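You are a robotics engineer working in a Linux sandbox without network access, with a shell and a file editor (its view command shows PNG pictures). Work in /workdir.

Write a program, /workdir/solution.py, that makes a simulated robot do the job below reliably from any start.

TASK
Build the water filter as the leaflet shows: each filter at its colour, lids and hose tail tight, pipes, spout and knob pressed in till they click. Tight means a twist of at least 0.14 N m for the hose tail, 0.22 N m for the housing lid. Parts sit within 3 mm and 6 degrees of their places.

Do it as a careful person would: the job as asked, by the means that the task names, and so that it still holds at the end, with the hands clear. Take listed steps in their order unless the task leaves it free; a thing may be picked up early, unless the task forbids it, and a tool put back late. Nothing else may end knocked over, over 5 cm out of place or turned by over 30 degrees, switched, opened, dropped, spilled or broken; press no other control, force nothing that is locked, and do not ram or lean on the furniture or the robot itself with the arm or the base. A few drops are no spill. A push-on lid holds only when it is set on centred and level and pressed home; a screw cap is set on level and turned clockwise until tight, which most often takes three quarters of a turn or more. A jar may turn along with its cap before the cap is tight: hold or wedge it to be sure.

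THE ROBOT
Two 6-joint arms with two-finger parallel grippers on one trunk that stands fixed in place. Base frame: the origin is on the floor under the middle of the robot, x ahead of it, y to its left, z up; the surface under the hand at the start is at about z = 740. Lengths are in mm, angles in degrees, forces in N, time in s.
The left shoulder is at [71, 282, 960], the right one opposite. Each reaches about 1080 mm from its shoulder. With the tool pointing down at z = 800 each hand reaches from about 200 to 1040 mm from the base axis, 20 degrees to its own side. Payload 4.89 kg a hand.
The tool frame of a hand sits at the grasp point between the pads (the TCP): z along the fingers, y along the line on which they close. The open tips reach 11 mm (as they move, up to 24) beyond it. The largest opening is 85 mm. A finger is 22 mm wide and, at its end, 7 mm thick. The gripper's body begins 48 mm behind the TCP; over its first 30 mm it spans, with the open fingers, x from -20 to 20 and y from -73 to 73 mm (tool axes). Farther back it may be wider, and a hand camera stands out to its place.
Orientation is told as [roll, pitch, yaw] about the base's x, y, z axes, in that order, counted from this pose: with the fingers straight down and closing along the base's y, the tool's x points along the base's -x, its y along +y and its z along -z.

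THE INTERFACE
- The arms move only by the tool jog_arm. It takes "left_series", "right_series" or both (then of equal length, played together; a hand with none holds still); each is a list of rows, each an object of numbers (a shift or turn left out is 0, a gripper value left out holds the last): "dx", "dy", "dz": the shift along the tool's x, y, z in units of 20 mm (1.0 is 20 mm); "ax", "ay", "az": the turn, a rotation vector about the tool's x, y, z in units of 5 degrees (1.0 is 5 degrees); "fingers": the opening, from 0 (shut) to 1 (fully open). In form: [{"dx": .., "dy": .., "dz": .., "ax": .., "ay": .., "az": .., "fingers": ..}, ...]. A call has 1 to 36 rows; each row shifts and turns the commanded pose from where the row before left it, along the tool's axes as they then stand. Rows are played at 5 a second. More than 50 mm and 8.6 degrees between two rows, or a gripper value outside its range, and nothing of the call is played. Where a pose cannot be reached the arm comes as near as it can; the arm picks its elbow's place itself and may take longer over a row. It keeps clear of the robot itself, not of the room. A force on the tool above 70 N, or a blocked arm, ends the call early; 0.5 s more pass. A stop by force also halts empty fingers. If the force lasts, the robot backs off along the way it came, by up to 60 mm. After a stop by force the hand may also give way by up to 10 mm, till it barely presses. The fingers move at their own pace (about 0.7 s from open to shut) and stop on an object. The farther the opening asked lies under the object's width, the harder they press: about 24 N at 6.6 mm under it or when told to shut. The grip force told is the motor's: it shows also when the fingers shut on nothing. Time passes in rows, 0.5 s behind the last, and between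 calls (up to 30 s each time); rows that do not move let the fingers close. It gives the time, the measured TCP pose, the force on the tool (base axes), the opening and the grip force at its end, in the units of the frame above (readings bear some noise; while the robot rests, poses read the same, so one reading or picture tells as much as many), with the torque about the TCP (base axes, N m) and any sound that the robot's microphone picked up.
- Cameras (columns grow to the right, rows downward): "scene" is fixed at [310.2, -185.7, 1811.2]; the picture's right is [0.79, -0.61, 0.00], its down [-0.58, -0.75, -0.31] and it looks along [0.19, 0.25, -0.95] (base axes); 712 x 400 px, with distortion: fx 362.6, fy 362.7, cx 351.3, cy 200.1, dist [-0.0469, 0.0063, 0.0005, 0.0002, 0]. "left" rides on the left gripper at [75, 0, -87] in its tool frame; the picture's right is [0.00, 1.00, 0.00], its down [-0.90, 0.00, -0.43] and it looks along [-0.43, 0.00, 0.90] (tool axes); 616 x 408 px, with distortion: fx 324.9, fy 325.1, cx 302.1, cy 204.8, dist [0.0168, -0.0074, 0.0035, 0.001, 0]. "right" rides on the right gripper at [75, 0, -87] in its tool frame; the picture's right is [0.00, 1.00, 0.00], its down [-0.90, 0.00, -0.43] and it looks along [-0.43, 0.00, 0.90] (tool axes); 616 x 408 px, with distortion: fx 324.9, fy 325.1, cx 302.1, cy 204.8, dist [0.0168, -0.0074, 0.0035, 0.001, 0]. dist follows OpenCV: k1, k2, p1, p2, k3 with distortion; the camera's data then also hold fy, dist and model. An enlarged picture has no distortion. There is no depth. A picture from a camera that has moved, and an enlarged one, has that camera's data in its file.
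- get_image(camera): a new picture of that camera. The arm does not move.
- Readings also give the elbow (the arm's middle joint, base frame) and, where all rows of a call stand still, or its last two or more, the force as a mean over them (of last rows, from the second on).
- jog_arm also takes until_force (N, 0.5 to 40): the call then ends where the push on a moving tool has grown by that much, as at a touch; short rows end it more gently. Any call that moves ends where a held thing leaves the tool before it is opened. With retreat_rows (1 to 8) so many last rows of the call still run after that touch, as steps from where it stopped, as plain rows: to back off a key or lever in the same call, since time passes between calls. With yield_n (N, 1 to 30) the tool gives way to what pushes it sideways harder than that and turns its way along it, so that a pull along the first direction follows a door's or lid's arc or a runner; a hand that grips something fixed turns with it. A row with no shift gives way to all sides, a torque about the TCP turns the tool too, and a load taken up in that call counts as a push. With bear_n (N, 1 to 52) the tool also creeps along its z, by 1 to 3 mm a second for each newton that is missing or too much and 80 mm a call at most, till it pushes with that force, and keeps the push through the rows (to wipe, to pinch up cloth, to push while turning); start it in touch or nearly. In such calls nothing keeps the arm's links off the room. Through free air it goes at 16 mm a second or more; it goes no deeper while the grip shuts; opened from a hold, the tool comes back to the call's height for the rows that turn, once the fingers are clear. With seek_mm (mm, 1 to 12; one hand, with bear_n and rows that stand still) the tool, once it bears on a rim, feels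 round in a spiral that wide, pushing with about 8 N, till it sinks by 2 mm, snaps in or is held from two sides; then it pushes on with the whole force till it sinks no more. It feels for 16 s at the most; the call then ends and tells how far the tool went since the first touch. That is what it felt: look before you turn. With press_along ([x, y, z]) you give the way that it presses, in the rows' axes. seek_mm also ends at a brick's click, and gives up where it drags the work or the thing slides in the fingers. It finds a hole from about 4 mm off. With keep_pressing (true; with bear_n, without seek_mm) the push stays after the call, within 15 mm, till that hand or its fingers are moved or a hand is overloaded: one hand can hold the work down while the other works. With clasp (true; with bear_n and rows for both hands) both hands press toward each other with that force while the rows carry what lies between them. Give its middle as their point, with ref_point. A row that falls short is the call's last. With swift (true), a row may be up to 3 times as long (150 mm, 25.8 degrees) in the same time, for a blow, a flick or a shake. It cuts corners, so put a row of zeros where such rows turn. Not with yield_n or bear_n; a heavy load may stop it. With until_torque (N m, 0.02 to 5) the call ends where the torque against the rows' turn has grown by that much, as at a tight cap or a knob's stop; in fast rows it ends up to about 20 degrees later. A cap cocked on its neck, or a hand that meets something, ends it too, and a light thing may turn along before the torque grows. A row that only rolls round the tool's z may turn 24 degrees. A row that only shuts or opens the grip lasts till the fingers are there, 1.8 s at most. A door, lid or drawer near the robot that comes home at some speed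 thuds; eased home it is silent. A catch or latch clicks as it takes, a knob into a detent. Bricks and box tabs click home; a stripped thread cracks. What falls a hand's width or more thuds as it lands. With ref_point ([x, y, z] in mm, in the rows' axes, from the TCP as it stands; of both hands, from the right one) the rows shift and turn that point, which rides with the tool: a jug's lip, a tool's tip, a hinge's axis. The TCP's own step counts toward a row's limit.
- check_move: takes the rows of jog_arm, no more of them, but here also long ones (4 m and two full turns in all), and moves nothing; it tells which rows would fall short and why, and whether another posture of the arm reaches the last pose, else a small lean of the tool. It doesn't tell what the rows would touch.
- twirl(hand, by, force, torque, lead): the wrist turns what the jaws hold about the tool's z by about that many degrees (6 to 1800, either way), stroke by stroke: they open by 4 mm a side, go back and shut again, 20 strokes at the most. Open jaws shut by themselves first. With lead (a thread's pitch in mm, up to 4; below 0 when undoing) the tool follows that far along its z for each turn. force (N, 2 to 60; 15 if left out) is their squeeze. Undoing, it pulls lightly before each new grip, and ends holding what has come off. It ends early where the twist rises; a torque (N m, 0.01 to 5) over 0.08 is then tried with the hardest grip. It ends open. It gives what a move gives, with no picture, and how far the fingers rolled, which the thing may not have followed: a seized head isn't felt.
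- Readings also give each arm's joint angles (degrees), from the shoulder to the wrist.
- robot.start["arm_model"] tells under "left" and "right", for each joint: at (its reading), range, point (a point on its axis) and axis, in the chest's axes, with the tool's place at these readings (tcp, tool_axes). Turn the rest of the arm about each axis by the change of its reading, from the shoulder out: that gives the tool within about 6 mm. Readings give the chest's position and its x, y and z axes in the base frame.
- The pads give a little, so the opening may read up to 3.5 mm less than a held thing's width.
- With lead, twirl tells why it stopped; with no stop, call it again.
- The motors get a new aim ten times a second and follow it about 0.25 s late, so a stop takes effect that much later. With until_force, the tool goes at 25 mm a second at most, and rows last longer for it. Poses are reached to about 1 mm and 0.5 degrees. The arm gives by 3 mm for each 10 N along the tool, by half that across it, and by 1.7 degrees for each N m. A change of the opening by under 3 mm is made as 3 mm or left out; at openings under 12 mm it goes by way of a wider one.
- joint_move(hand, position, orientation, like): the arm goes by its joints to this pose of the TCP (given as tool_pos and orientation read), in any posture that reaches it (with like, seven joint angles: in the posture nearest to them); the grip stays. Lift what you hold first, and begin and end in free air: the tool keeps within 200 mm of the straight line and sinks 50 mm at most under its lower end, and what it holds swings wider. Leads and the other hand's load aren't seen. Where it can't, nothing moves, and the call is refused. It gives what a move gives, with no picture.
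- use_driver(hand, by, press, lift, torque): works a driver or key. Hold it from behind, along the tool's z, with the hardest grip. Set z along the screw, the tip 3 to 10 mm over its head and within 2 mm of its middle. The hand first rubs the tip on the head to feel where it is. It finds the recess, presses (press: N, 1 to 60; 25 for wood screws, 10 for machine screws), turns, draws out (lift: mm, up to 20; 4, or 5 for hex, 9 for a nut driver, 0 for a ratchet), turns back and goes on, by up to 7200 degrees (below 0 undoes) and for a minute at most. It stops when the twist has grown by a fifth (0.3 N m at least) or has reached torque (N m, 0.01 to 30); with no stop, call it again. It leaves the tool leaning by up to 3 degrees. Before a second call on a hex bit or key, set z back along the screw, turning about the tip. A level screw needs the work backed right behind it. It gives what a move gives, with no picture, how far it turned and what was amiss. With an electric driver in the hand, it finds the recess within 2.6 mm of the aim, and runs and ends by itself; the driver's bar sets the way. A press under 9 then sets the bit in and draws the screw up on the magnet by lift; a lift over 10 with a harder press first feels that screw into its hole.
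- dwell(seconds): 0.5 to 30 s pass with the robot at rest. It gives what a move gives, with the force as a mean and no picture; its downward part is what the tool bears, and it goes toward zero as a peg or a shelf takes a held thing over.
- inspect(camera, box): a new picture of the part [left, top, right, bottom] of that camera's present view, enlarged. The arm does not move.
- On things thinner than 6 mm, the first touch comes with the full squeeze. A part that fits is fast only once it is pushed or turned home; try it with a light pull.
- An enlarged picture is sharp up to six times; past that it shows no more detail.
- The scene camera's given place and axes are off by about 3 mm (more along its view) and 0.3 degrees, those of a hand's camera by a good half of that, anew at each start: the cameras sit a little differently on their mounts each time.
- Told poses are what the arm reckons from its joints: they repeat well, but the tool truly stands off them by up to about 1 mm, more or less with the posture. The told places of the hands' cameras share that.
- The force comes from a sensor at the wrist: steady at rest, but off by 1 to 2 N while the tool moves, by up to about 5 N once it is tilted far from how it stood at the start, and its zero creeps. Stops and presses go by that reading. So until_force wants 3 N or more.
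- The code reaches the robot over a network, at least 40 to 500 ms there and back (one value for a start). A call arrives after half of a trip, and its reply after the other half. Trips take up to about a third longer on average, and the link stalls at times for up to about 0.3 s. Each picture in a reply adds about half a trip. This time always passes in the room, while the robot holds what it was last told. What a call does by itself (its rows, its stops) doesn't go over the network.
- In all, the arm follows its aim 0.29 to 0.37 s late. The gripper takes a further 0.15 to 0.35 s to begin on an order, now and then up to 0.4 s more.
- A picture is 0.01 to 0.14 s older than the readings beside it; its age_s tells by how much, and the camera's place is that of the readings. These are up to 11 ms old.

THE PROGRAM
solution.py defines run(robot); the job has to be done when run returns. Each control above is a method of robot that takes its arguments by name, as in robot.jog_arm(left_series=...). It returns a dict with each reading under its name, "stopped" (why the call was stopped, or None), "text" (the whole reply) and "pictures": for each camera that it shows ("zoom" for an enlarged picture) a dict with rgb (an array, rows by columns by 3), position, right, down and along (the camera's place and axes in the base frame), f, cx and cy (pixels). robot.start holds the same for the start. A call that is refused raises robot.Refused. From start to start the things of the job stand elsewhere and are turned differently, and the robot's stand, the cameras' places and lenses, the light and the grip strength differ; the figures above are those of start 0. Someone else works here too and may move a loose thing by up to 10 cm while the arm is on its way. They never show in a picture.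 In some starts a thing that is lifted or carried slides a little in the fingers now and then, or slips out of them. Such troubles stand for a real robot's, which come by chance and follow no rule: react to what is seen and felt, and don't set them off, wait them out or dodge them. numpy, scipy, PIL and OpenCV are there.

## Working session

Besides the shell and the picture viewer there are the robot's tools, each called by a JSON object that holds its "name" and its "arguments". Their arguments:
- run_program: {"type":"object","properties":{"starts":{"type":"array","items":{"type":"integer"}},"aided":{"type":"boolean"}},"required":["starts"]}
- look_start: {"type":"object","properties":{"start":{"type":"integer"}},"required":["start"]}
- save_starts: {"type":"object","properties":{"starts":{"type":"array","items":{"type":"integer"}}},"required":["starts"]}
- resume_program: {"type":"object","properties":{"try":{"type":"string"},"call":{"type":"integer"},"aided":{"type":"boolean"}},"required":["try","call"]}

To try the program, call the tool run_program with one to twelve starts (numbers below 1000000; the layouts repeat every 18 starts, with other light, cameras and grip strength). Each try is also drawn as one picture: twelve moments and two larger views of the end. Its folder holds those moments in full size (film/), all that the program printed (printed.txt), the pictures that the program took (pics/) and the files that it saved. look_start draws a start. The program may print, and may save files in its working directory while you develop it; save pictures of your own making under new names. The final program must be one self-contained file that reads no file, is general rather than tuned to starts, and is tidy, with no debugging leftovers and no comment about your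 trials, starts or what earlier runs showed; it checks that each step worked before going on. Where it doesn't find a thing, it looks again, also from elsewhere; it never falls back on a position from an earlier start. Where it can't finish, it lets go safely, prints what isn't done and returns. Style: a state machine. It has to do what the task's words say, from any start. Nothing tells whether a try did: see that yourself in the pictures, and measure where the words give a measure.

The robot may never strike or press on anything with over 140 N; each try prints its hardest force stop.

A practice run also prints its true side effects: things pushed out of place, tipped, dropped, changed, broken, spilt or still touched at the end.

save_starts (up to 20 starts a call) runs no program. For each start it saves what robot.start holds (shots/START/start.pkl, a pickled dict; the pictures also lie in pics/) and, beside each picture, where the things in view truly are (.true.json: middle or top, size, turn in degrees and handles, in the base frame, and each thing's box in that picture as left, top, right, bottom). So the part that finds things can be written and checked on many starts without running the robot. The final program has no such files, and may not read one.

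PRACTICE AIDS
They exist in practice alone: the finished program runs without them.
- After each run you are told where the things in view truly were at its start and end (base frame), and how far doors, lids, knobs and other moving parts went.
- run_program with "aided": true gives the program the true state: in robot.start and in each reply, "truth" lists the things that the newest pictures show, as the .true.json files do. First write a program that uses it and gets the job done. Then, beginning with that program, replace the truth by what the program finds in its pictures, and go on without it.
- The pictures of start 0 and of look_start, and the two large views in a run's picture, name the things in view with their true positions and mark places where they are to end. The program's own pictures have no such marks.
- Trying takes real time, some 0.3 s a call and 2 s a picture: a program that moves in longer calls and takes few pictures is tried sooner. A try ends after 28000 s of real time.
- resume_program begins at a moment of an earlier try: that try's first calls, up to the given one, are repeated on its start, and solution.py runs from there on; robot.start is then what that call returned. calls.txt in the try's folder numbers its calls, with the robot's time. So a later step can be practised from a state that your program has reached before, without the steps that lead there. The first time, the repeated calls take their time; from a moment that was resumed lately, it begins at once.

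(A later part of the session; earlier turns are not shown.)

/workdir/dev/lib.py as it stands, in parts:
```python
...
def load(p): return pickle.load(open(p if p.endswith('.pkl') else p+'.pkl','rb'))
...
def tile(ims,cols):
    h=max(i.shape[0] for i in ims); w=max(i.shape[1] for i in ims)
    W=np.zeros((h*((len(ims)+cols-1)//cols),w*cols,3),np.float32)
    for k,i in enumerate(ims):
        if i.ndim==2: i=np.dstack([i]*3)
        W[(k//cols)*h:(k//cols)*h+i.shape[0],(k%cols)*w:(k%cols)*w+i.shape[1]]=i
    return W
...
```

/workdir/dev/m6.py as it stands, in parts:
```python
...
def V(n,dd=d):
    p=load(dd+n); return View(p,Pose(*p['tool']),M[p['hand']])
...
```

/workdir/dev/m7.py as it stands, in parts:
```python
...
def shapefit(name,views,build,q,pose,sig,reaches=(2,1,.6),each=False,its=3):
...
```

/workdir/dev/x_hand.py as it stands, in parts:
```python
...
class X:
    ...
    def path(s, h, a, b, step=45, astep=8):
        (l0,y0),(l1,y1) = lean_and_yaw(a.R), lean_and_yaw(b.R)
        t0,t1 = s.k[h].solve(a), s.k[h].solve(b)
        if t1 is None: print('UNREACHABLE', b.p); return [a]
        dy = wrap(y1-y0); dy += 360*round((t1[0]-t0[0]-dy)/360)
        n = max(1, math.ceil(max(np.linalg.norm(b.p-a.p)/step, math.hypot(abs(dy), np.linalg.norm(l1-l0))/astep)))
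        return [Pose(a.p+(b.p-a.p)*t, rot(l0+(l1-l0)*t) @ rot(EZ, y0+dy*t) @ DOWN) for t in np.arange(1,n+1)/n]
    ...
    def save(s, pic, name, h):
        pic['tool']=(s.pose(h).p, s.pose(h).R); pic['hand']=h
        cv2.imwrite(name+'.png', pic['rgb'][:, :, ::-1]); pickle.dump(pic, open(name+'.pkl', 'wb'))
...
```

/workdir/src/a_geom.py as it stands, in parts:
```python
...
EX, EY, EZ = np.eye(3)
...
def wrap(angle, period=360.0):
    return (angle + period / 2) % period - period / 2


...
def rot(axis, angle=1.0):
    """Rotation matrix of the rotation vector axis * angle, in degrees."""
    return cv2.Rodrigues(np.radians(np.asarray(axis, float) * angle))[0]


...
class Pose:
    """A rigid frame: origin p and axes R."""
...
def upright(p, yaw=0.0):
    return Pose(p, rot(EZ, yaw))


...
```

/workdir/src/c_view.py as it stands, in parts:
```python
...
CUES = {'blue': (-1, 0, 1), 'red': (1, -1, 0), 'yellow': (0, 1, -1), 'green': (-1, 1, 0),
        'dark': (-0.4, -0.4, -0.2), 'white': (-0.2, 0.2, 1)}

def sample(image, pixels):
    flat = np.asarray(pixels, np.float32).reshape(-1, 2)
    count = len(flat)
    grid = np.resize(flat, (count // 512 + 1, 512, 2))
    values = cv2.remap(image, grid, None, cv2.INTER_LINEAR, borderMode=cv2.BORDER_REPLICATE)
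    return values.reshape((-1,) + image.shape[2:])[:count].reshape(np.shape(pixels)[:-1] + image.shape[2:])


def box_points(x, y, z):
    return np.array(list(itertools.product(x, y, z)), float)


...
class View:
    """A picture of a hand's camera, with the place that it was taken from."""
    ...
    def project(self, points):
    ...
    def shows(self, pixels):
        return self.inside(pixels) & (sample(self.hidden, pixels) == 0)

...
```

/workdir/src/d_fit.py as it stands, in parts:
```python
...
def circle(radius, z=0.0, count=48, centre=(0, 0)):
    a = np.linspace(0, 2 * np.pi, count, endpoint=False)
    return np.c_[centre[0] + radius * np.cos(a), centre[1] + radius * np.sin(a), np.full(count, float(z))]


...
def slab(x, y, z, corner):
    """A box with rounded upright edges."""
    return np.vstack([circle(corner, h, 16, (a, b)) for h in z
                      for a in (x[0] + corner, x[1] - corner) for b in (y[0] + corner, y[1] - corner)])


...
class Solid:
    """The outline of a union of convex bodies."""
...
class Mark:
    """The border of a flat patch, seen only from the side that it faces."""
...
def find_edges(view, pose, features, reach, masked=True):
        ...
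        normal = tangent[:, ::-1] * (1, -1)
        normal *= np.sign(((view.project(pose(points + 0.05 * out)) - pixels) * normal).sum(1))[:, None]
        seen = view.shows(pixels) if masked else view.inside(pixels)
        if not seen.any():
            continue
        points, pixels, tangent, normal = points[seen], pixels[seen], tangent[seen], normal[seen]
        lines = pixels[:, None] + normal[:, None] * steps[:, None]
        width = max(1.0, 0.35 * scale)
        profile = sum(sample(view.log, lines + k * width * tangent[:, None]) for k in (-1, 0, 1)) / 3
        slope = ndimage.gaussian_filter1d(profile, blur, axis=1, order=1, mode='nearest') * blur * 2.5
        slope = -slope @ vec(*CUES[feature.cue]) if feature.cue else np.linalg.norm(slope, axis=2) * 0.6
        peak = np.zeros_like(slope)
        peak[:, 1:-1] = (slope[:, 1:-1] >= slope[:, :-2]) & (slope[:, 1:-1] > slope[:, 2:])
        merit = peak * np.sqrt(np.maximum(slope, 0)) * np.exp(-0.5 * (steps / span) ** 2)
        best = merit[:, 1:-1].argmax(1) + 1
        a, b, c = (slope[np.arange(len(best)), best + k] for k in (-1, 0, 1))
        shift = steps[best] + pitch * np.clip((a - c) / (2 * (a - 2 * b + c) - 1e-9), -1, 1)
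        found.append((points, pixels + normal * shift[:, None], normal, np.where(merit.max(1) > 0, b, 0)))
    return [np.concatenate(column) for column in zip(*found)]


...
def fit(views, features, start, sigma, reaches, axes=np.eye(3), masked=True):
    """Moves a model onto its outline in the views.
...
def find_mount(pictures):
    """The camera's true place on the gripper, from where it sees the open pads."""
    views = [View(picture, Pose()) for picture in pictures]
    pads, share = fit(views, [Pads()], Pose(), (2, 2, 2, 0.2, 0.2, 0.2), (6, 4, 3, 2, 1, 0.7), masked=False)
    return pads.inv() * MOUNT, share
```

{"name": "run_program", "arguments": {"starts": [20,39,58,77,96,116,135,155,175,196], "aided": true}}

```text
start 20: the program ran to its end; ended at 34 s after 18 calls; force stops 0; side effects: none; picture: runs/012_start20/film.png
truly, at the start (base frame, mm): drip cup middle [664.0, 100.0, 763.0], turned -64.0 degrees; filter housing middle [920.0, 373.0, 802.0], turned 26.0 degrees; sediment filter middle [789.0, 272.0, 798.0], turned -90.0 degrees; housing seal middle [681.0, 185.0, 761.0], turned -90.0 degrees; filter housing middle [736.0, 387.0, 802.0], turned 173.0 degrees; carbon filter middle [711.0, 253.0, 798.0], turned 26.0 degrees; housing seal middle [666.0, -168.0, 761.0], turned -90.0 degrees; filter housing middle [647.0, 344.0, 802.0], turned -151.0 degrees; mineral filter middle [860.0, 228.0, 798.0], turned 116.0 degrees; housing seal middle [666.0, -252.0, 761.0], turned -90.0 degrees; hose tail middle [737.0, 171.0, 763.0], turned 148.0 degrees; flow knob middle [669.0, -28.0, 760.0], turned -4.0 degrees; housing lid middle [770.0, -232.0, 768.0], turned -63.0 degrees; link pipe middle [861.0, -221.0, 835.0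], turned -90.0 degrees; housing lid middle [761.0, -330.0, 768.0], turned -90.0 degrees; link pipe middle [861.0, -267.0, 835.0], turned -90.0 degrees
truly, at the end (base frame, mm): drip cup middle [664.0, 100.0, 763.0], turned -64.0 degrees; filter housing middle [920.0, 373.0, 802.0], turned 26.0 degrees; sediment filter middle [789.0, 272.0, 798.0], turned -90.0 degrees; housing seal middle [681.0, 185.0, 761.0], turned -90.0 degrees; filter housing middle [736.0, 387.0, 802.0], turned 173.0 degrees; carbon filter middle [711.0, 253.0, 798.0], turned 26.0 degrees; housing seal middle [666.0, -168.0, 761.0], turned -90.0 degrees; filter housing middle [647.0, 344.0, 802.0], turned -151.0 degrees; mineral filter middle [860.0, 228.0, 798.0], turned 116.0 degrees; housing seal middle [666.0, -252.0, 761.0], turned -90.0 degrees; hose tail middle [737.0, 171.0, 763.0], turned 148.0 degrees; flow knob middle [669.0, -28.0, 760.0], turned -4.0 degrees; housing lid middle [770.0, -232.0, 768.0], turned -63.0 degrees; link pipe middle [861.0, -221.0, 835.0], turned -90.0 degrees; housing lid middle [761.0, -330.0, 768.0], turned -90.0 degrees; link pipe middle [861.0, -267.0, 835.0], turned -90.0 degrees
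UNREACHABLE [ 831.   80. 1090.]

start 39: the program ran to its end; ended at 28 s after 18 calls; force stops 0; side effects: none; picture: runs/012_start39/film.png
truly, at the start (base frame, mm): drip cup middle [458.0, -173.0, 763.0], turned -179.0 degrees; filter housing middle [671.0, 247.0, 802.0], turned -62.0 degrees; sediment filter middle [553.0, 143.0, 798.0], turned 25.0 degrees; housing seal middle [431.0, 85.0, 761.0], turned -90.0 degrees; filter housing middle [571.0, 401.0, 766.0], turned 160.0 degrees; carbon filter middle [482.0, 151.0, 798.0], turned 12.0 degrees; housing seal middle [416.0, -268.0, 761.0], turned -90.0 degrees; filter housing middle [360.0, 309.0, 802.0], turned -153.0 degrees; mineral filter middle [689.0, 158.0, 798.0], turned 47.0 degrees; housing seal middle [416.0, -352.0, 761.0], turned -90.0 degrees; hose tail middle [446.0, 5.0, 767.0], turned -90.0 degrees; flow knob middle [448.0, -63.0, 760.0], turned 22.0 degrees; housing lid middle [511.0, -330.0, 768.0], turned -90.0 degrees; link pipe middle [611.0, -321.0, 835.0], turned -90.0 degrees; housing lid middle [511.0, -430.0, 768.0], turned -90.0 degrees; link pipe middle [611.0, -367.0, 835.0], turned -90.0 degrees
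truly, at the end (base frame, mm): drip cup middle [458.0, -173.0, 763.0], turned -179.0 degrees; filter housing middle [671.0, 247.0, 802.0], turned -62.0 degrees; sediment filter middle [553.0, 143.0, 798.0], turned 25.0 degrees; housing seal middle [431.0, 85.0, 761.0], turned -90.0 degrees; filter housing middle [571.0, 401.0, 766.0], turned 160.0 degrees; carbon filter middle [482.0, 151.0, 798.0], turned 12.0 degrees; housing seal middle [416.0, -268.0, 761.0], turned -90.0 degrees; filter housing middle [360.0, 309.0, 802.0], turned -153.0 degrees; mineral filter middle [689.0, 158.0, 798.0], turned 47.0 degrees; housing seal middle [416.0, -352.0, 761.0], turned -90.0 degrees; hose tail middle [446.0, 5.0, 767.0], turned -90.0 degrees; flow knob middle [448.0, -63.0, 760.0], turned 22.0 degrees; housing lid middle [511.0, -330.0, 768.0], turned -90.0 degrees; link pipe middle [611.0, -321.0, 835.0], turned -90.0 degrees; housing lid middle [511.0, -430.0, 768.0], turned -90.0 degrees; link pipe middle [611.0, -367.0, 835.0], turned -90.0 degrees

start 58: the program ran to its end; ended at 33 s after 18 calls; force stops 0; side effects: none; picture: runs/012_start58/film.png
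truly, at the start (base frame, mm): drip cup middle [560.0, -87.0, 763.0], turned -66.0 degrees; filter housing middle [763.0, 342.0, 802.0], turned -77.0 degrees; sediment filter middle [574.0, 269.0, 798.0], turned 139.0 degrees; housing seal middle [531.0, 185.0, 761.0], turned -90.0 degrees; filter housing middle [639.0, 360.0, 802.0], turned -91.0 degrees; carbon filter middle [506.0, 272.0, 798.0], turned 104.0 degrees; housing seal middle [516.0, -168.0, 761.0], turned -90.0 degrees; filter housing middle [498.0, 366.0, 802.0], turned -169.0 degrees; mineral filter middle [709.0, 239.0, 798.0], turned -142.0 degrees; housing seal middle [516.0, -252.0, 761.0], turned -90.0 degrees; hose tail middle [561.0, 72.0, 763.0], turned -65.0 degrees; flow knob middle [515.0, 6.0, 760.0], turned 50.0 degrees; housing lid middle [611.0, -230.0, 768.0], turned -90.0 degrees; link pipe middle [711.0, -221.0, 835.0], turned -90.0 degrees; housing lid middle [611.0, -330.0, 768.0], turned -90.0 degrees; link pipe middle [711.0, -267.0, 835.0], turned -90.0 degrees
truly, at the end (base frame, mm): drip cup middle [560.0, -87.0, 763.0], turned -66.0 degrees; filter housing middle [763.0, 342.0, 802.0], turned -77.0 degrees; sediment filter middle [574.0, 269.0, 798.0], turned 139.0 degrees; housing seal middle [531.0, 185.0, 761.0], turned -90.0 degrees; filter housing middle [639.0, 360.0, 802.0], turned -91.0 degrees; carbon filter middle [506.0, 272.0, 798.0], turned 104.0 degrees; housing seal middle [516.0, -168.0, 761.0], turned -90.0 degrees; filter housing middle [498.0, 366.0, 802.0], turned -169.0 degrees; mineral filter middle [709.0, 239.0, 798.0], turned -142.0 degrees; housing seal middle [516.0, -252.0, 761.0], turned -90.0 degrees; hose tail middle [561.0, 72.0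, 763.0], turned -65.0 degrees; flow knob middle [515.0, 6.0, 760.0], turned 50.0 degrees; housing lid middle [611.0, -230.0, 768.0], turned -90.0 degrees; link pipe middle [711.0, -221.0, 835.0], turned -90.0 degrees; housing lid middle [611.0, -330.0, 768.0], turned -90.0 degrees; link pipe middle [711.0, -267.0, 835.0], turned -90.0 degrees

start 77: the program ran to its end; ended at 22 s after 18 calls; force stops 0; side effects: none; picture: runs/012_start77/film.png
truly, at the start (base frame, mm): drip cup middle [446.0, -85.0, 763.0], turned -90.0 degrees; filter housing middle [667.0, 401.0, 802.0], turned -119.0 degrees; sediment filter middle [539.0, 272.0, 798.0], turned -90.0 degrees; housing seal middle [431.0, 185.0, 761.0], turned -90.0 degrees; filter housing middle [360.0, 172.0, 802.0], turned 1.0 degrees; carbon filter middle [447.0, 272.0, 798.0], turned -90.0 degrees; housing seal middle [416.0, -168.0, 761.0], turned -90.0 degrees; filter housing middle [389.0, 362.0, 802.0], turned 142.0 degrees; mineral filter middle [689.0, 141.0, 798.0], turned 171.0 degrees; housing seal middle [416.0, -252.0, 761.0], turned -90.0 degrees; hose tail middle [456.0, 31.0, 763.0], turned 75.0 degrees; flow knob middle [406.0, -11.0, 760.0], turned 86.0 degrees; housing lid middle [499.0, -243.0, 768.0], turned -68.0 degrees; link pipe middle [611.0, -221.0, 835.0], turned -90.0 degrees; housing lid middle [511.0, -330.0, 768.0], turned -90.0 degrees; link pipe middle [611.0, -267.0, 835.0], turned -90.0 degrees
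truly, at the end (base frame, mm): drip cup middle [446.0, -85.0, 763.0], turned -90.0 degrees; filter housing middle [667.0, 401.0, 802.0], turned -119.0 degrees; sediment filter middle [539.0, 272.0, 798.0], turned -90.0 degrees; housing seal middle [431.0, 185.0, 761.0], turned -90.0 degrees; filter housing middle [360.0, 172.0, 802.0], turned 1.0 degrees; carbon filter middle [447.0, 272.0, 798.0], turned -90.0 degrees; housing seal middle [416.0, -168.0, 761.0], turned -90.0 degrees; filter housing middle [389.0, 362.0, 802.0], turned 142.0 degrees; mineral filter middle [689.0, 141.0, 798.0], turned 171.0 degrees; housing seal middle [416.0, -252.0, 761.0], turned -90.0 degrees; hose tail middle [456.0, 31.0, 763.0], turned 75.0 degrees; flow knob middle [406.0, -11.0, 760.0], turned 86.0 degrees; housing lid middle [499.0, -243.0, 768.0], turned -68.0 degrees; link pipe middle [611.0, -221.0, 835.0], turned -90.0 degrees; housing lid middle [511.0, -330.0, 768.0], turned -90.0 degrees; link pipe middle [611.0, -267.0, 835.0], turned -90.0 degrees

start 96: the program ran to its end; ended at 26 s after 18 calls; force stops 0; side effects: none; picture: runs/012_start96/film.png
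truly, at the start (base frame, mm): drip cup middle [602.0, -46.0, 763.0], turned 83.0 degrees; filter housing middle [778.0, 409.0, 802.0], turned -115.0 degrees; sediment filter middle [734.0, 239.0, 798.0], turned -38.0 degrees; housing seal middle [581.0, 185.0, 761.0], turned -90.0 degrees; filter housing middle [689.0, 360.0, 802.0], turned -91.0 degrees; carbon filter middle [558.0, 257.0, 798.0], turned -54.0 degrees; housing seal middle [566.0, -168.0, 761.0], turned -90.0 degrees; filter housing middle [565.0, 362.0, 802.0], turned -167.0 degrees; mineral filter middle [838.0, 175.0, 798.0], turned 40.0 degrees; housing seal middle [566.0, -252.0, 761.0], turned -90.0 degrees; hose tail middle [613.0, 102.0, 763.0], turned 23.0 degrees; flow knob middle [596.0, 10.0, 760.0], turned -90.0 degrees; housing lid middle [676.0, -238.0, 768.0], turned -49.0 degrees; link pipe middle [761.0, -221.0, 835.0], turned -90.0 degrees; housing lid middle [661.0, -330.0, 768.0], turned -90.0 degrees; link pipe middle [761.0, -267.0, 835.0], turned -90.0 degrees
truly, at the end (base frame, mm): drip cup middle [602.0, -46.0, 763.0], turned 83.0 degrees; filter housing middle [778.0, 409.0, 802.0], turned -115.0 degrees; sediment filter middle [734.0, 239.0, 798.0], turned -38.0 degrees; housing seal middle [581.0, 185.0, 761.0], turned -90.0 degrees; filter housing middle [689.0, 360.0, 802.0], turned -91.0 degrees; carbon filter middle [558.0, 257.0, 798.0], turned -54.0 degrees; housing seal middle [566.0, -168.0, 761.0], turned -90.0 degrees; filter housing middle [565.0, 362.0, 802.0], turned -167.0 degrees; mineral filter middle [838.0, 175.0, 798.0], turned 40.0 degrees; housing seal middle [566.0, -252.0, 761.0], turned -90.0 degrees; hose tail middle [613.0, 102.0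, 763.0], turned 23.0 degrees; flow knob middle [596.0, 10.0, 760.0], turned -90.0 degrees; housing lid middle [676.0, -238.0, 768.0], turned -49.0 degrees; link pipe middle [761.0, -221.0, 835.0], turned -90.0 degrees; housing lid middle [661.0, -330.0, 768.0], turned -90.0 degrees; link pipe middle [761.0, -267.0, 835.0], turned -90.0 degrees

start 116: the program ran to its end; ended at 25 s after 18 calls; force stops 0; side effects: none; picture: runs/012_start116/film.png
truly, at the start (base frame, mm): drip cup middle [537.0, -107.0, 763.0], turned 6.0 degrees; filter housing middle [721.0, 346.0, 802.0], turned 34.0 degrees; sediment filter middle [630.0, 172.0, 798.0], turned 2.0 degrees; housing seal middle [531.0, 135.0, 761.0], turned -90.0 degrees; filter housing middle [630.0, 357.0, 802.0], turned -71.0 degrees; carbon filter middle [547.0, 222.0, 798.0], turned -90.0 degrees; housing seal middle [516.0, -218.0, 761.0], turned -90.0 degrees; filter housing middle [520.0, 356.0, 802.0], turned 19.0 degrees; mineral filter middle [791.0, 169.0, 798.0], turned -34.0 degrees; housing seal middle [516.0, -302.0, 761.0], turned -90.0 degrees; hose tail middle [587.0, 88.0, 763.0], turned -179.0 degrees; flow knob middle [527.0, -38.0, 760.0], turned 175.0 degrees; housing lid middle [611.0, -280.0, 768.0], turned -90.0 degrees; link pipe middle [711.0, -271.0, 835.0], turned -90.0 degrees; housing lid middle [607.0, -434.0, 768.0], turned 83.0 degrees; link pipe middle [711.0, -317.0, 835.0], turned -90.0 degrees
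truly, at the end (base frame, mm): drip cup middle [537.0, -107.0, 763.0], turned 6.0 degrees; filter housing middle [721.0, 346.0, 802.0], turned 34.0 degrees; sediment filter middle [630.0, 172.0, 798.0], turned 2.0 degrees; housing seal middle [531.0, 135.0, 761.0], turned -90.0 degrees; filter housing middle [630.0, 357.0, 802.0], turned -71.0 degrees; carbon filter middle [547.0, 222.0, 798.0], turned -90.0 degrees; housing seal middle [516.0, -218.0, 761.0], turned -90.0 degrees; filter housing middle [520.0, 356.0, 802.0], turned 19.0 degrees; mineral filter middle [791.0, 169.0, 798.0], turned -34.0 degrees; housing seal middle [516.0, -302.0, 761.0], turned -90.0 degrees; hose tail middle [587.0, 88.0, 763.0], turned -179.0 degrees; flow knob middle [527.0, -38.0, 760.0], turned 175.0 degrees; housing lid middle [611.0, -280.0, 768.0], turned -90.0 degrees; link pipe middle [711.0, -271.0, 835.0], turned -90.0 degrees; housing lid middle [607.0, -434.0, 768.0], turned 83.0 degrees; link pipe middle [711.0, -317.0, 835.0], turned -90.0 degrees

start 135: the program ran to its end; ended at 23 s after 18 calls; force stops 0; side effects: none; picture: runs/012_start135/film.png
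truly, at the start (base frame, mm): drip cup middle [560.0, -93.0, 763.0], turned 159.0 degrees; filter housing middle [810.0, 509.0, 766.0], turned 7.0 degrees; sediment filter middle [723.0, 232.0, 798.0], turned 165.0 degrees; housing seal middle [581.0, 185.0, 761.0], turned -90.0 degrees; filter housing middle [693.0, 382.0, 802.0], turned 76.0 degrees; carbon filter middle [575.0, 276.0, 798.0], turned -137.0 degrees; housing seal middle [566.0, -168.0, 761.0], turned -90.0 degrees; filter housing middle [552.0, 379.0, 802.0], turned 8.0 degrees; mineral filter middle [817.0, 284.0, 798.0], turned -94.0 degrees; housing seal middle [566.0, -252.0, 761.0], turned -90.0 degrees; hose tail middle [613.0, 92.0, 763.0], turned -69.0 degrees; flow knob middle [596.0, 10.0, 760.0], turned -90.0 degrees; housing lid middle [661.0, -230.0, 768.0], turned -90.0 degrees; link pipe middle [761.0, -221.0, 835.0], turned -90.0 degrees; housing lid middle [657.0, -401.0, 765.0], turned 170.0 degrees; link pipe middle [761.0, -267.0, 835.0], turned -90.0 degrees
truly, at the end (base frame, mm): drip cup middle [560.0, -93.0, 763.0], turned 159.0 degrees; filter housing middle [810.0, 509.0, 766.0], turned 7.0 degrees; sediment filter middle [723.0, 232.0, 798.0], turned 165.0 degrees; housing seal middle [581.0, 185.0, 761.0], turned -90.0 degrees; filter housing middle [693.0, 382.0, 802.0], turned 76.0 degrees; carbon filter middle [575.0, 276.0, 798.0], turned -137.0 degrees; housing seal middle [566.0, -168.0, 761.0], turned -90.0 degrees; filter housing middle [552.0, 379.0, 802.0], turned 8.0 degrees; mineral filter middle [817.0, 284.0, 798.0], turned -94.0 degrees; housing seal middle [566.0, -252.0, 761.0], turned -90.0 degrees; hose tail middle [613.0, 92.0, 763.0],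 turned -69.0 degrees; flow knob middle [596.0, 10.0, 760.0], turned -90.0 degrees; housing lid middle [661.0, -230.0, 768.0], turned -90.0 degrees; link pipe middle [761.0, -221.0, 835.0], turned -90.0 degrees; housing lid middle [657.0, -401.0, 765.0], turned 170.0 degrees; link pipe middle [761.0, -267.0, 835.0], turned -90.0 degrees

start 155: the program ran to its end; ended at 28 s after 18 calls; force stops 0; side effects: none; picture: runs/012_start155/film.png
truly, at the start (base frame, mm): drip cup middle [659.0, -63.0, 763.0], turned 101.0 degrees; filter housing middle [1034.0, 393.0, 766.0], turned 114.0 degrees; sediment filter middle [759.0, 247.0, 798.0], turned 19.0 degrees; housing seal middle [681.0, 185.0, 761.0], turned -90.0 degrees; filter housing middle [706.0, 488.0, 766.0], turned -34.0 degrees; carbon filter middle [697.0, 272.0, 798.0], turned -90.0 degrees; housing seal middle [666.0, -168.0, 761.0], turned -90.0 degrees; filter housing middle [618.0, 108.0, 802.0], turned 165.0 degrees; mineral filter middle [851.0, 272.0, 798.0], turned -120.0 degrees; housing seal middle [666.0, -252.0, 761.0], turned -90.0 degrees; hose tail middle [706.0, 83.0, 763.0], turned 97.0 degrees; flow knob middle [730.0, -21.0, 760.0], turned 139.0 degrees; housing lid middle [761.0, -230.0, 768.0], turned -90.0 degrees; link pipe middle [861.0, -221.0, 835.0], turned -90.0 degrees; housing lid middle [761.0, -330.0, 768.0], turned -90.0 degrees; link pipe middle [861.0, -267.0, 835.0], turned -90.0 degrees
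truly, at the end (base frame, mm): drip cup middle [659.0, -63.0, 763.0], turned 101.0 degrees; filter housing middle [1034.0, 393.0, 766.0], turned 114.0 degrees; sediment filter middle [759.0, 247.0, 798.0], turned 19.0 degrees; housing seal middle [681.0, 185.0, 761.0], turned -90.0 degrees; filter housing middle [706.0, 488.0, 766.0], turned -34.0 degrees; carbon filter middle [697.0, 272.0, 798.0], turned -90.0 degrees; housing seal middle [666.0, -168.0, 761.0], turned -90.0 degrees; filter housing middle [618.0, 108.0, 802.0], turned 165.0 degrees; mineral filter middle [851.0, 272.0, 798.0], turned -120.0 degrees; housing seal middle [666.0, -252.0, 761.0], turned -90.0 degrees; hose tail middle [706.0, 83.0, 763.0], turned 97.0 degrees; flow knob middle [730.0, -21.0, 760.0], turned 139.0 degrees; housing lid middle [761.0, -230.0, 768.0], turned -90.0 degrees; link pipe middle [861.0, -221.0, 835.0], turned -90.0 degrees; housing lid middle [761.0, -330.0, 768.0], turned -90.0 degrees; link pipe middle [861.0, -267.0, 835.0], turned -90.0 degrees
UNREACHABLE [ 831.   80. 1090.]

start 175: the program ran to its end; ended at 23 s after 18 calls; force stops 0; side effects: none; picture: runs/012_start175/film.png
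truly, at the start (base frame, mm): drip cup middle [584.0, -164.0, 763.0], turned 40.0 degrees; filter housing middle [835.0, 224.0, 802.0], turned -36.0 degrees; sediment filter middle [755.0, 199.0, 798.0], turned -100.0 degrees; housing seal middle [581.0, 85.0, 761.0], turned -90.0 degrees; filter housing middle [745.0, 292.0, 802.0], turned 88.0 degrees; carbon filter middle [606.0, 189.0, 798.0], turned -4.0 degrees; housing seal middle [566.0, -268.0, 761.0], turned -90.0 degrees; filter housing middle [527.0, 281.0, 802.0], turned 3.0 degrees; mineral filter middle [821.0, 140.0, 798.0], turned 63.0 degrees; housing seal middle [566.0, -352.0, 761.0], turned -90.0 degrees; hose tail middle [580.0, -5.0, 763.0], turned -159.0 degrees; flow knob middle [596.0, -90.0, 760.0], turned -90.0 degrees; housing lid middle [669.0, -319.0, 768.0], turned 83.0 degrees; link pipe middle [761.0, -321.0, 835.0], turned -90.0 degrees; housing lid middle [628.0, -502.0, 765.0], turned -71.0 degrees; link pipe middle [761.0, -367.0, 835.0], turned -90.0 degrees
truly, at the end (base frame, mm): drip cup middle [584.0, -164.0, 763.0], turned 40.0 degrees; filter housing middle [835.0, 224.0, 802.0], turned -36.0 degrees; sediment filter middle [755.0, 199.0, 798.0], turned -100.0 degrees; housing seal middle [581.0, 85.0, 761.0], turned -90.0 degrees; filter housing middle [745.0, 292.0, 802.0], turned 88.0 degrees; carbon filter middle [606.0, 189.0, 798.0], turned -4.0 degrees; housing seal middle [566.0, -268.0, 761.0], turned -90.0 degrees; filter housing middle [527.0, 281.0, 802.0], turned 3.0 degrees; mineral filter middle [821.0, 140.0, 798.0], turned 63.0 degrees; housing seal middle [566.0, -352.0, 761.0], turned -90.0 degrees; hose tail middle [580.0, -5.0, 763.0],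 turned -159.0 degrees; flow knob middle [596.0, -90.0, 760.0], turned -90.0 degrees; housing lid middle [669.0, -319.0, 768.0], turned 83.0 degrees; link pipe middle [761.0, -321.0, 835.0], turned -90.0 degrees; housing lid middle [628.0, -502.0, 765.0], turned -71.0 degrees; link pipe middle [761.0, -367.0, 835.0], turned -90.0 degrees

start 196: the program ran to its end; ended at 23 s after 18 calls; force stops 0; side effects: none; picture: runs/012_start196/film.png
truly, at the start (base frame, mm): drip cup middle [486.0, -118.0, 763.0], turned 160.0 degrees; filter housing middle [800.0, 439.0, 766.0], turned 148.0 degrees; sediment filter middle [589.0, 222.0, 798.0], turned -90.0 degrees; housing seal middle [481.0, 135.0, 761.0], turned -90.0 degrees; filter housing middle [409.0, 442.0, 766.0], turned -146.0 degrees; carbon filter middle [530.0, 213.0, 798.0], turned -91.0 degrees; housing seal middle [466.0, -218.0, 761.0], turned -90.0 degrees; filter housing middle [456.0, 265.0, 802.0], turned 59.0 degrees; mineral filter middle [681.0, 222.0, 798.0], turned -90.0 degrees; housing seal middle [466.0, -302.0, 761.0], turned -90.0 degrees; hose tail middle [506.0, 10.0, 763.0], turned 133.0 degrees; flow knob middle [466.0, -36.0, 760.0], turned 75.0 degrees; housing lid middle [579.0, -305.0, 768.0], turned -23.0 degrees; link pipe middle [661.0, -271.0, 835.0], turned -90.0 degrees; housing lid middle [532.0, -446.0, 767.0], turned -158.0 degrees; link pipe middle [661.0, -317.0, 835.0], turned -90.0 degrees
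truly, at the end (base frame, mm): drip cup middle [486.0, -118.0, 763.0], turned 160.0 degrees; filter housing middle [800.0, 439.0, 766.0], turned 148.0 degrees; sediment filter middle [589.0, 222.0, 798.0], turned -90.0 degrees; housing seal middle [481.0, 135.0, 761.0], turned -90.0 degrees; filter housing middle [409.0, 442.0, 766.0], turned -146.0 degrees; carbon filter middle [530.0, 213.0, 798.0], turned -91.0 degrees; housing seal middle [466.0, -218.0, 761.0], turned -90.0 degrees; filter housing middle [456.0, 265.0, 802.0], turned 59.0 degrees; mineral filter middle [681.0, 222.0, 798.0], turned -90.0 degrees; housing seal middle [466.0, -302.0, 761.0], turned -90.0 degrees; hose tail middle [506.0, 10.0, 763.0], turned 133.0 degrees; flow knob middle [466.0, -36.0, 760.0], turned 75.0 degrees; housing lid middle [579.0, -305.0, 768.0], turned -23.0 degrees; link pipe middle [661.0, -271.0, 835.0], turned -90.0 degrees; housing lid middle [532.0, -446.0, 767.0], turned -158.0 degrees; link pipe middle [661.0, -317.0, 835.0], turned -90.0 degrees
```

```bash
ls /workdir/runs
```

```text
002_start0
003_start0
004_start0
005_start0
006_start0
007_start0
008_start0
009_start0
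010_start0
010_start18
010_start36
011_start19
012_start116
012_start135
012_start155
012_start175
012_start196
012_start20
012_start39
012_start58
012_start77
012_start96
```

```bash
cd /workdir; python3 - <<'E'
s=open('src/d_fit.py').read()
old=s[s.index("        profile = sum(sample(view.log"):s.index("    return [np.concatenate(column)")]
new='''        profile = sum(sample(view.rgb, lines + k * width * tangent[:, None]) for k in (-1, 0, 1)) / 3 + 8
        fall = ndimage.gaussian_filter1d(profile, blur, axis=1, order=1, mode='nearest') * blur * -2.5
        level = ndimage.gaussian_filter1d(profile, blur, axis=1, mode='nearest')
        cue = np.broadcast_to(CUES[feature.cue], fall.shape) if feature.cue else \\
            0.6 * fall / (np.linalg.norm(fall, axis=2, keepdims=True) + 1e-6)
        slope = (fall * cue / level).sum(2)
        peak = np.zeros_like(slope)
        peak[:, 1:-1] = (slope[:, 1:-1] >= slope[:, :-2]) & (slope[:, 1:-1] > slope[:, 2:])
        merit = peak * np.sqrt(np.maximum(slope, 0)) * np.exp(-0.5 * (steps / span) ** 2)
        row, best = np.arange(len(merit)), merit.argmax(1)
        # The steepest point of the plain intensities, unlike that of their logarithms, has no bias to the dark side.
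        plain = (fall * (cue / level)[row, best][:, None]).sum(2)
        near = np.abs(steps - steps[best, None]) <= 1.5 * blur * pitch
        top = np.where(near, plain, -9)[:, 1:-1].argmax(1) + 1
        a, b, c = (plain[row, top + k] for k in (-1, 0, 1))
        shift = steps[top] + pitch * np.clip((a - c) / (2 * (a - 2 * b + c) - 1e-9), -1, 1)
        found.append((points, pixels + normal * shift[:, None], normal, (slope * (merit > 0))[row, best]))
'''
open('src/d_fit.py','w').write(s.replace(old,new))
E
cat > dev/m8.py <<'E'
exec(open('/workdir/dev/m7.py').read().rsplit("if __name__",1)[0])
def rect(x,y,z=0): return box_points(x,y,(z,))[[0,1,3,2]]
def base(x0,x1,y0,y1,c,e,l0,l1,lw,lz):
    return [Solid('white',np.r_[slab((x0+e,x1-e),(y0+e,y1-e),(0,),c-e),slab((x0+.3*e,x1-.3*e),(y0+.3*e,y1-.3*e),(-.3*e,),c-.3*e),slab((x0,x1),(y0,y1),(-e,-23+e),c),slab((x0+e,x1-e),(y0+e,y1-e),(-23,),c-e)],step=1.5)]+[Mark('dark' if y==0 else 'yellow' if y>0 else 'green',rect((l0,l1),(y-lw,y+lw),lz)) for y in (85,0,-85)]+[Mark('dark',circle(5.85,0,centre=(47,y)),step=.6) for y in (85,0,-85)]+[Mark('dark',circle(7.3,0,centre=(47,-150)),step=.6)]
ims=[]
for h in 'lr':
    vs=[V(f'B{h}{k}') for k in range(7)]
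    ims+=shapefit('base',vs,base,dict(x0=-65,x1=65,y0=-187.5,y1=167.5,c=10,e=3,l0=-46,l1=-33,lw=26,lz=.2),Pose((630.5,19.7,773.3)),(2,2,2,0,0,1),reaches=(3,2,1,.7))[:1]
    ims+=shapefit('base',vs,base,dict(x0=-65,x1=65,y0=-187.5,y1=167.5,c=10,e=3,l0=-46,l1=-33,lw=26,lz=.2),Pose((630.5,19.7,773.3)),(2,2,2,0,0,1),reaches=(3,2,1,.7),each=True,its=1)[3:4]
save(tile(ims,2))
E
python3 dev/m8.py
```

```text
left [-1.57 -0.54  1.53] 0.9384620850664017
right [ 0.78 -0.14  0.68] 0.8956377626192465
base {'x0': -65.21, 'x1': 64.26, 'y0': -187.64, 'y1': 167.77, 'c': 9.61, 'e': 1.44, 'l0': -46.05, 'l1': -33.41, 'lw': 25.87, 'lz': -1.34} [([630.9, 19.8, 774.3], -0.0, 0.0)] 0.9283398934938644
base {'x0': -64.93, 'x1': 64.87, 'y0': -187.55, 'y1': 167.63, 'c': 10.31, 'e': 2.8, 'l0': -45.8, 'l1': -33.17, 'lw': 25.75, 'lz': -0.54} [([630.1, 20.2, 775.4], -0.0, 0.0), ([630.5, 19.5, 775.4], -0.0, 0.0), ([630.7, 20.2, 775.3], -0.0, 0.0), ([631.0, 19.3, 775.0], -0.0, 0.0), ([629.1, 19.7, 775.3], 0.1, 0.0), ([630.8, 19.6, 775.3], 0.0, 0.0), ([630.4, 19.4, 775.5], -0.0, 0.0)] [0.93, 0.95, 0.93, 0.91, 0.94, 0.94, 0.92]
base {'x0': -65.71, 'x1': 64.69, 'y0': -188.29, 'y1': 168.18, 'c': 10.46, 'e': 2.64, 'l0': -46.13, 'l1': -33.94, 'lw': 25.63, 'lz': -0.43} [([630.5, 19.6, 773.1], -0.0, 0.0)] 0.897458885567524
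base {'x0': -65.04, 'x1': 65.0, 'y0': -187.49, 'y1': 167.5, 'c': 10.7, 'e': 2.92, 'l0': -45.51, 'l1': -33.27, 'lw': 25.58, 'lz': -0.71} [([629.3, 19.5, 774.4], -0.0, 0.0), ([629.7, 19.8, 774.8], -0.0, 0.0), ([630.0, 20.0, 774.7], -0.0, 0.0), ([630.0, 20.4, 774.6], -0.1, 0.0), ([628.9, 19.0, 774.6], -0.0, 0.0), ([629.9, 18.9, 774.0], 0.0, 0.0), ([630.5, 19.2, 774.7], 0.0, 0.0)] [0.89, 0.91, 0.88, 0.85, 0.89, 0.87, 0.88]
```

View /workdir/dev/v.png

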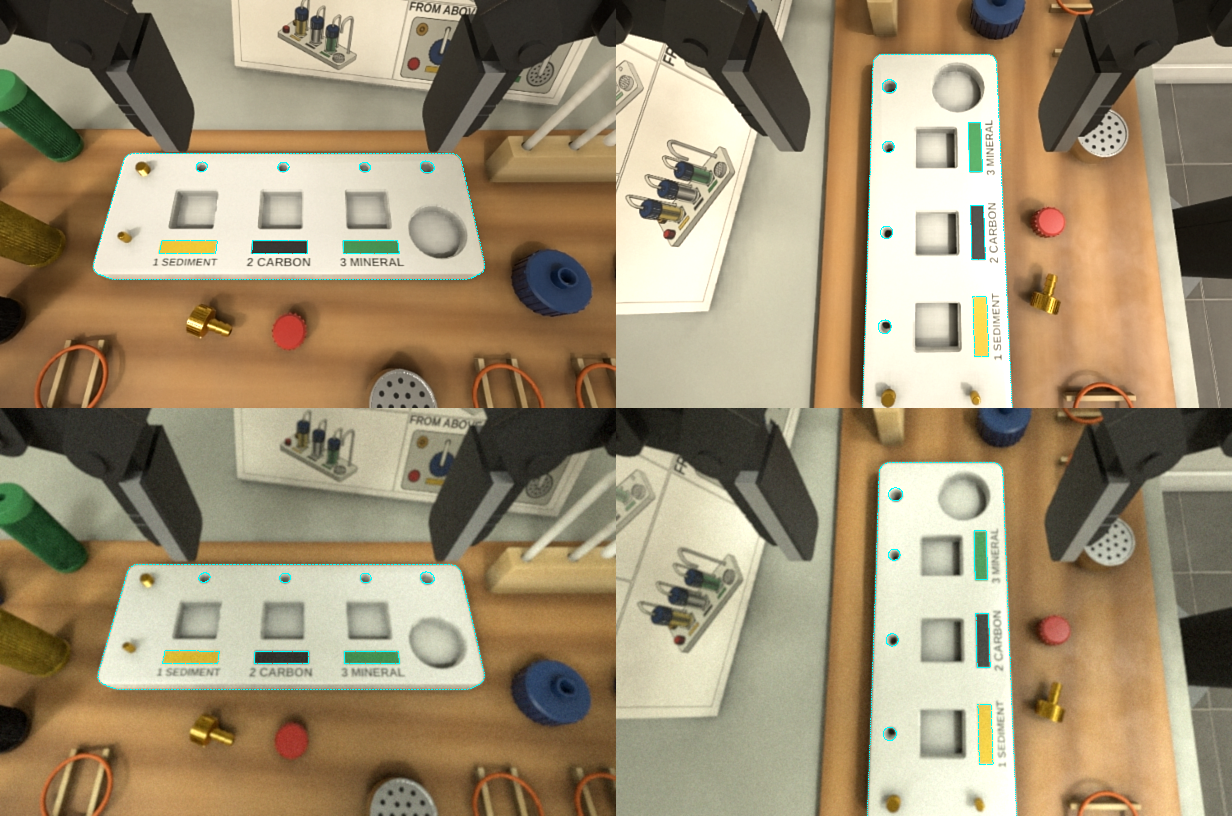

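```bash
cd /workdir; python3 - <<'E'
s=open('src/d_fit.py').read()
old=s[s.index("        # The steepest point"):s.index("        near = np.abs")]
new='''        # Only in linear light is the steepest point of a blurred edge the edge itself.
        light = ndimage.gaussian_filter1d((profile - 8) ** 2.2, blur, axis=1, order=1, mode='nearest')
        plain = -(light * (cue / level ** 2.2)[row, best][:, None]).sum(2)
'''
open('src/d_fit.py','w').write(s.replace(old,new).replace("(profile - 8) ** 2.2","profile ** 2.2"))
E
sed -i 's/-23+e/-24+e/; s/(-23,)/(-24,)/' dev/m8.py; python3 dev/m8.py; grep -h -o '"name": "filter base"[^}]*' shots/*/pics/*.json | head -2; python3 - <<'E'
exec(open('/workdir/dev/lib.py').read())
S=set()
for f in glob.glob('/workdir/runs/012*/*.pkl'):
    p=load(f)
    if isinstance(p,dict):
        for t in p['truth']:
            if t['name'] in('filter base','swan spout'): S.add(str(t))
print(*sorted(S)[:2],*sorted(S)[-2:],sep='\n')
E
```

```text
left [-1.54 -0.61  1.3 ] 0.9360687039917764
right [ 0.73 -0.26  0.27] 0.9020756907468244
base {'x0': -64.39, 'x1': 64.81, 'y0': -187.56, 'y1': 167.71, 'c': 9.43, 'e': 2.23, 'l0': -45.98, 'l1': -32.67, 'lw': 26.23, 'lz': -0.93} [([630.4, 19.8, 774.7], -0.0, 0.0)] 0.9553262693876532
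base {'x0': -64.8, 'x1': 64.67, 'y0': -187.47, 'y1': 167.58, 'c': 10.14, 'e': 2.35, 'l0': -46.18, 'l1': -32.8, 'lw': 26.13, 'lz': -0.28} [([630.2, 20.1, 775.1], -0.1, 0.0), ([630.5, 19.5, 774.9], -0.1, 0.0), ([630.8, 20.1, 774.7], -0.0, 0.0), ([630.9, 19.4, 774.1], -0.1, 0.0), ([629.6, 19.7, 774.8], 0.1, 0.0), ([631.0, 19.7, 774.5], 0.0, 0.0), ([630.3, 19.5, 774.8], -0.1, 0.0)] [0.97, 0.97, 0.95, 0.95, 0.97, 0.95, 0.91]
base {'x0': -64.67, 'x1': 65.24, 'y0': -188.11, 'y1': 168.15, 'c': 10.14, 'e': 3.56, 'l0': -45.84, 'l1': -32.68, 'lw': 26.09, 'lz': -0.58} [([629.8, 19.7, 773.6], 0.0, 0.0)] 0.9394781012947522
base {'x0': -64.79, 'x1': 64.56, 'y0': -187.41, 'y1': 167.42, 'c': 10.15, 'e': 2.2, 'l0': -46.07, 'l1': -32.94, 'lw': 26.02, 'lz': -0.06} [([629.7, 19.7, 773.6], 0.0, 0.0), ([629.8, 19.9, 774.3], 0.0, 0.0), ([630.2, 20.0, 773.8], 0.0, 0.0), ([630.1, 20.0, 773.5], -0.1, 0.0), ([629.8, 19.2, 773.6], 0.1, 0.0), ([629.9, 19.1, 773.1], 0.1, 0.0), ([630.4, 19.4, 774.0], 0.0, 0.0)] [0.95, 0.96, 0.94, 0.93, 0.95, 0.94, 0.93]
```

```bash
cd /workdir; cat > src/e_base.py <<'E'


# ---------------------------------------------------------------- the base and its surroundings
# The base's frame lies on its top face, in the middle pocket, with x away from the labels.

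BOARD, TABLE, POCKET = -24.0, -34.0, -14.0
STATIONS = (85.0, 0.0, -85.0)
STUD, SHAFT, CUP_WELL, SPOUT_HOLE = (42.0, 142.0), (-32.0, 142.0), (-24.0, -150.0), (47.0, -150.0)
PIPE_HOLE = 47.0
RACK_HOLES = [(54.5, -241.0 - 46 * k) for k in range(4)]
BOARD_AREA = (-222, 113), (-410, 388)


def rectangle(x, y, z=0.0):
    return box_points(x, y, (z,))[[0, 1, 3, 2]]


def label(y, inset=0.0):
    return rectangle((-46 + inset, -33 - inset), (y - 26 + inset, y + 26 - inset))


BASE_OUTLINE = [Solid('white', np.vstack([slab((-64.8 + k, 64.8 - k), (-187.5 + k, 167.5 - k), z, 10 - k) for k, z in
                                          ((2.3, (0, BOARD)), (0.7, (-0.7,)), (0, (-2.3, BOARD + 2.3)))]), step=3),
                Mark('dark', circle(7.3, centre=SPOUT_HOLE))]
BASE_OUTLINE += [Mark('shade', label(y), step=1.5) for y in STATIONS]
BASE_OUTLINE += [Mark('dark', circle(5.85, centre=(PIPE_HOLE, y))) for y in STATIONS]


def spot_base(view, height):
    """Searches a view for the white slab with its three labels. Gives its pose and how well it fits."""
    pitch, half = 4.0, 52
    cells = np.mgrid[-half:half + 1, -half:half + 1].transpose(1, 2, 0) * pitch
    ground = np.dstack([*(np.mgrid[-100:180, -180:180] * pitch), np.zeros((280, 360))]) + (*view.camera.p[:2], height)
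    pixels = view.project(ground)
    seen, blue = view.shows(pixels), sample(view.log[..., 2], pixels)
    image = np.where(seen, blue, np.median(blue[seen])).astype(np.float32)
    guesses = []
    for yaw in range(-180, 180, 4):
        x, y = (cells @ rot(EZ, yaw)[:2, :2]).transpose(2, 0, 1)
        face = (abs(x) < 65) & (abs(y + 10) < 177)
        marks = (abs(x + 39.5) < 7) & (abs(wrap(y, 85)) < 26) & (abs(y) < 120)
        border = (abs(x) < 85) & (abs(y + 10) < 197) & ~face
        template = (face & ~marks) / (face & ~marks).sum() - 0.5 * marks / marks.sum() - 0.5 * border / border.sum()
        _, score, _, (column, row) = cv2.minMaxLoc(cv2.filter2D(image, -1, template.astype(np.float32)))
        guesses.append((score, yaw, ground[row, column]))
    guesses.sort(key=lambda guess: -guess[0])
    fits = [fit([view], BASE_OUTLINE, upright(p, yaw), (10, 10, 8, 0, 0, 4), (14, 8, 5, 3, 2, 1.5))
            for _, yaw, p in guesses[:3]]
    return max(fits, key=lambda found: found[1])


def base_white(view, base):
    """The colour that the camera gives to the base's white top."""
    spots = base([(x, y, 0) for x in (-25, 32, 57) for y in range(-115, 125, 8)])
    return np.log(np.median(sample(view.rgb, view.project(spots)), 0) + 8)
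E
sed -i "s/'dark': (-0.4, -0.4, -0.2), 'white': (-0.2, 0.2, 1)}/'dark': (-0.4, -0.4, -0.2), 'shade': (0, -0.2, -0.8), 'white': (-0.2, 0.2, 1)}/" src/c_view.py
cat > dev/ds.py <<'E'
exec(open('/workdir/dev/lib.py').read())
import time
RUNS=sorted(glob.glob('/workdir/runs/01[12]_*'))
def dataset(d):
    P={n:load(f'{d}/{n}') for n in 'B0 L0 L1 L2 L3 R0 R1 R2'.split()}
    M={h:find_mount([p for p in P.values() if p['hand']==h][:3])[0] for h in ('left','right')}
    mk=lambda n,w=np.zeros(3):View(P[n],Pose(*P[n]['tool']),M[P[n]['hand']],85,w)
    B,q=spot_base(mk('B0'),774)
    W={'left':base_white(mk('B0'),B),'right':base_white(mk('R0'),B)}
    T={}
    for p in P.values():
        for t in p['truth']: T[(t['name'],tuple(np.round(np.array(t['centre'])/1)))]=t
    U=[]
    for t in T.values():
        if not any(u['name']==t['name'] and np.linalg.norm(np.array(u['centre'])-t['centre'])<12 for u in U): U.append(t)
    return dict(P=P,M=M,B=(B.p,B.R),q=q,W=W,T=U)
def getds(d):
    f=d+'/ds.pk'
    if not os.path.exists(f):
        r=dataset(d); r['M']={h:(m.p,m.R) for h,m in r['M'].items()}; pickle.dump(r,open(f,'wb'))
    r=pickle.load(open(f,'rb'))
    V={n:View(p,Pose(*p['tool']),Pose(*r['M'][p['hand']]),85,r['W'][p['hand']]) for n,p in r['P'].items()}
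    return V,Pose(*r['B']),r['T'],r
if __name__=='__main__':
    ims=[]
    for d in RUNS:
        t=time.time(); V,B,T,r=getds(d)
        print(d[-8:],B.p.round(1),round(B.yaw,1),round(r['q'],2),load(d+'/B')[:2],[np.exp(base_white(V[n],B)).round().astype(int).tolist() for n in ('B0','L0','L3','R0')],len(T),round(time.time()-t,1))
        for n in ('L1','R1'):
            ims.append(cv2.resize((np.exp(V[n].log)*220)[::-1,::-1],None,fx=.62,fy=.62,interpolation=cv2.INTER_AREA))
    save(tile(ims[:20],5))
E
python3 dev/ds.py
```

```text
_start19 [628.7 -79.9 772.2] -0.1 0.98 [631. -80.] [[159, 156, 144], [167, 165, 151], [158, 155, 143], [184, 171, 153]] 16 0.7
start116 [680.9 -30.3 773.3] 0.0 0.96 [681. -30.] [[210, 207, 195], [204, 201, 188], [198, 195, 182], [195, 190, 177]] 16 0.7
start135 [731.   19.1 773.7] -0.1 0.99 [731.  20.] [[184, 176, 160], [195, 188, 170], [188, 181, 165], [163, 160, 144]] 16 0.6
start155 [830.7  20.5 774.3] -0.2 0.97 [831.  20.] [[196, 189, 179], [196, 190, 181], [195, 188, 180], [225, 232, 234]] 16 0.6
start175 [730.8 -81.3 774.4] 0.1 0.97 [731. -80.] [[197, 192, 171], [192, 187, 168], [193, 188, 166], [186, 186, 169]] 16 0.6
start196 [631.3 -29.2 774.2] -0.0 0.98 [631. -30.] [[184, 177, 161], [161, 154, 139], [172, 166, 150], [167, 165, 150]] 16 0.6
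_start20 [830.8  21.7 773.8] -0.0 0.98 [831.  20.] [[193, 185, 168], [219, 212, 199], [210, 203, 189], [191, 182, 169]] 16 0.6
_start39 [581.8 -78.2 773.3] 0.0 0.95 [581. -80.] [[145, 148, 145], [139, 141, 138], [144, 147, 144], [204, 199, 190]] 16 0.6
_start58 [680.7  20.3 774. ] 0.0 0.95 [681.  20.] [[184, 177, 157], [188, 180, 160], [199, 191, 169], [134, 129, 117]] 16 0.6
_start77 [581.   19.8 774.4] 0.1 0.97 [581.  20.] [[220, 213, 198], [209, 202, 187], [213, 206, 191], [151, 149, 142]] 16 0.6
_start96 [730.1  20.5 773.5] -0.1 0.99 [731.  20.] [[223, 213, 196], [220, 210, 194], [215, 206, 191], [174, 172, 159]] 16 0.6
```

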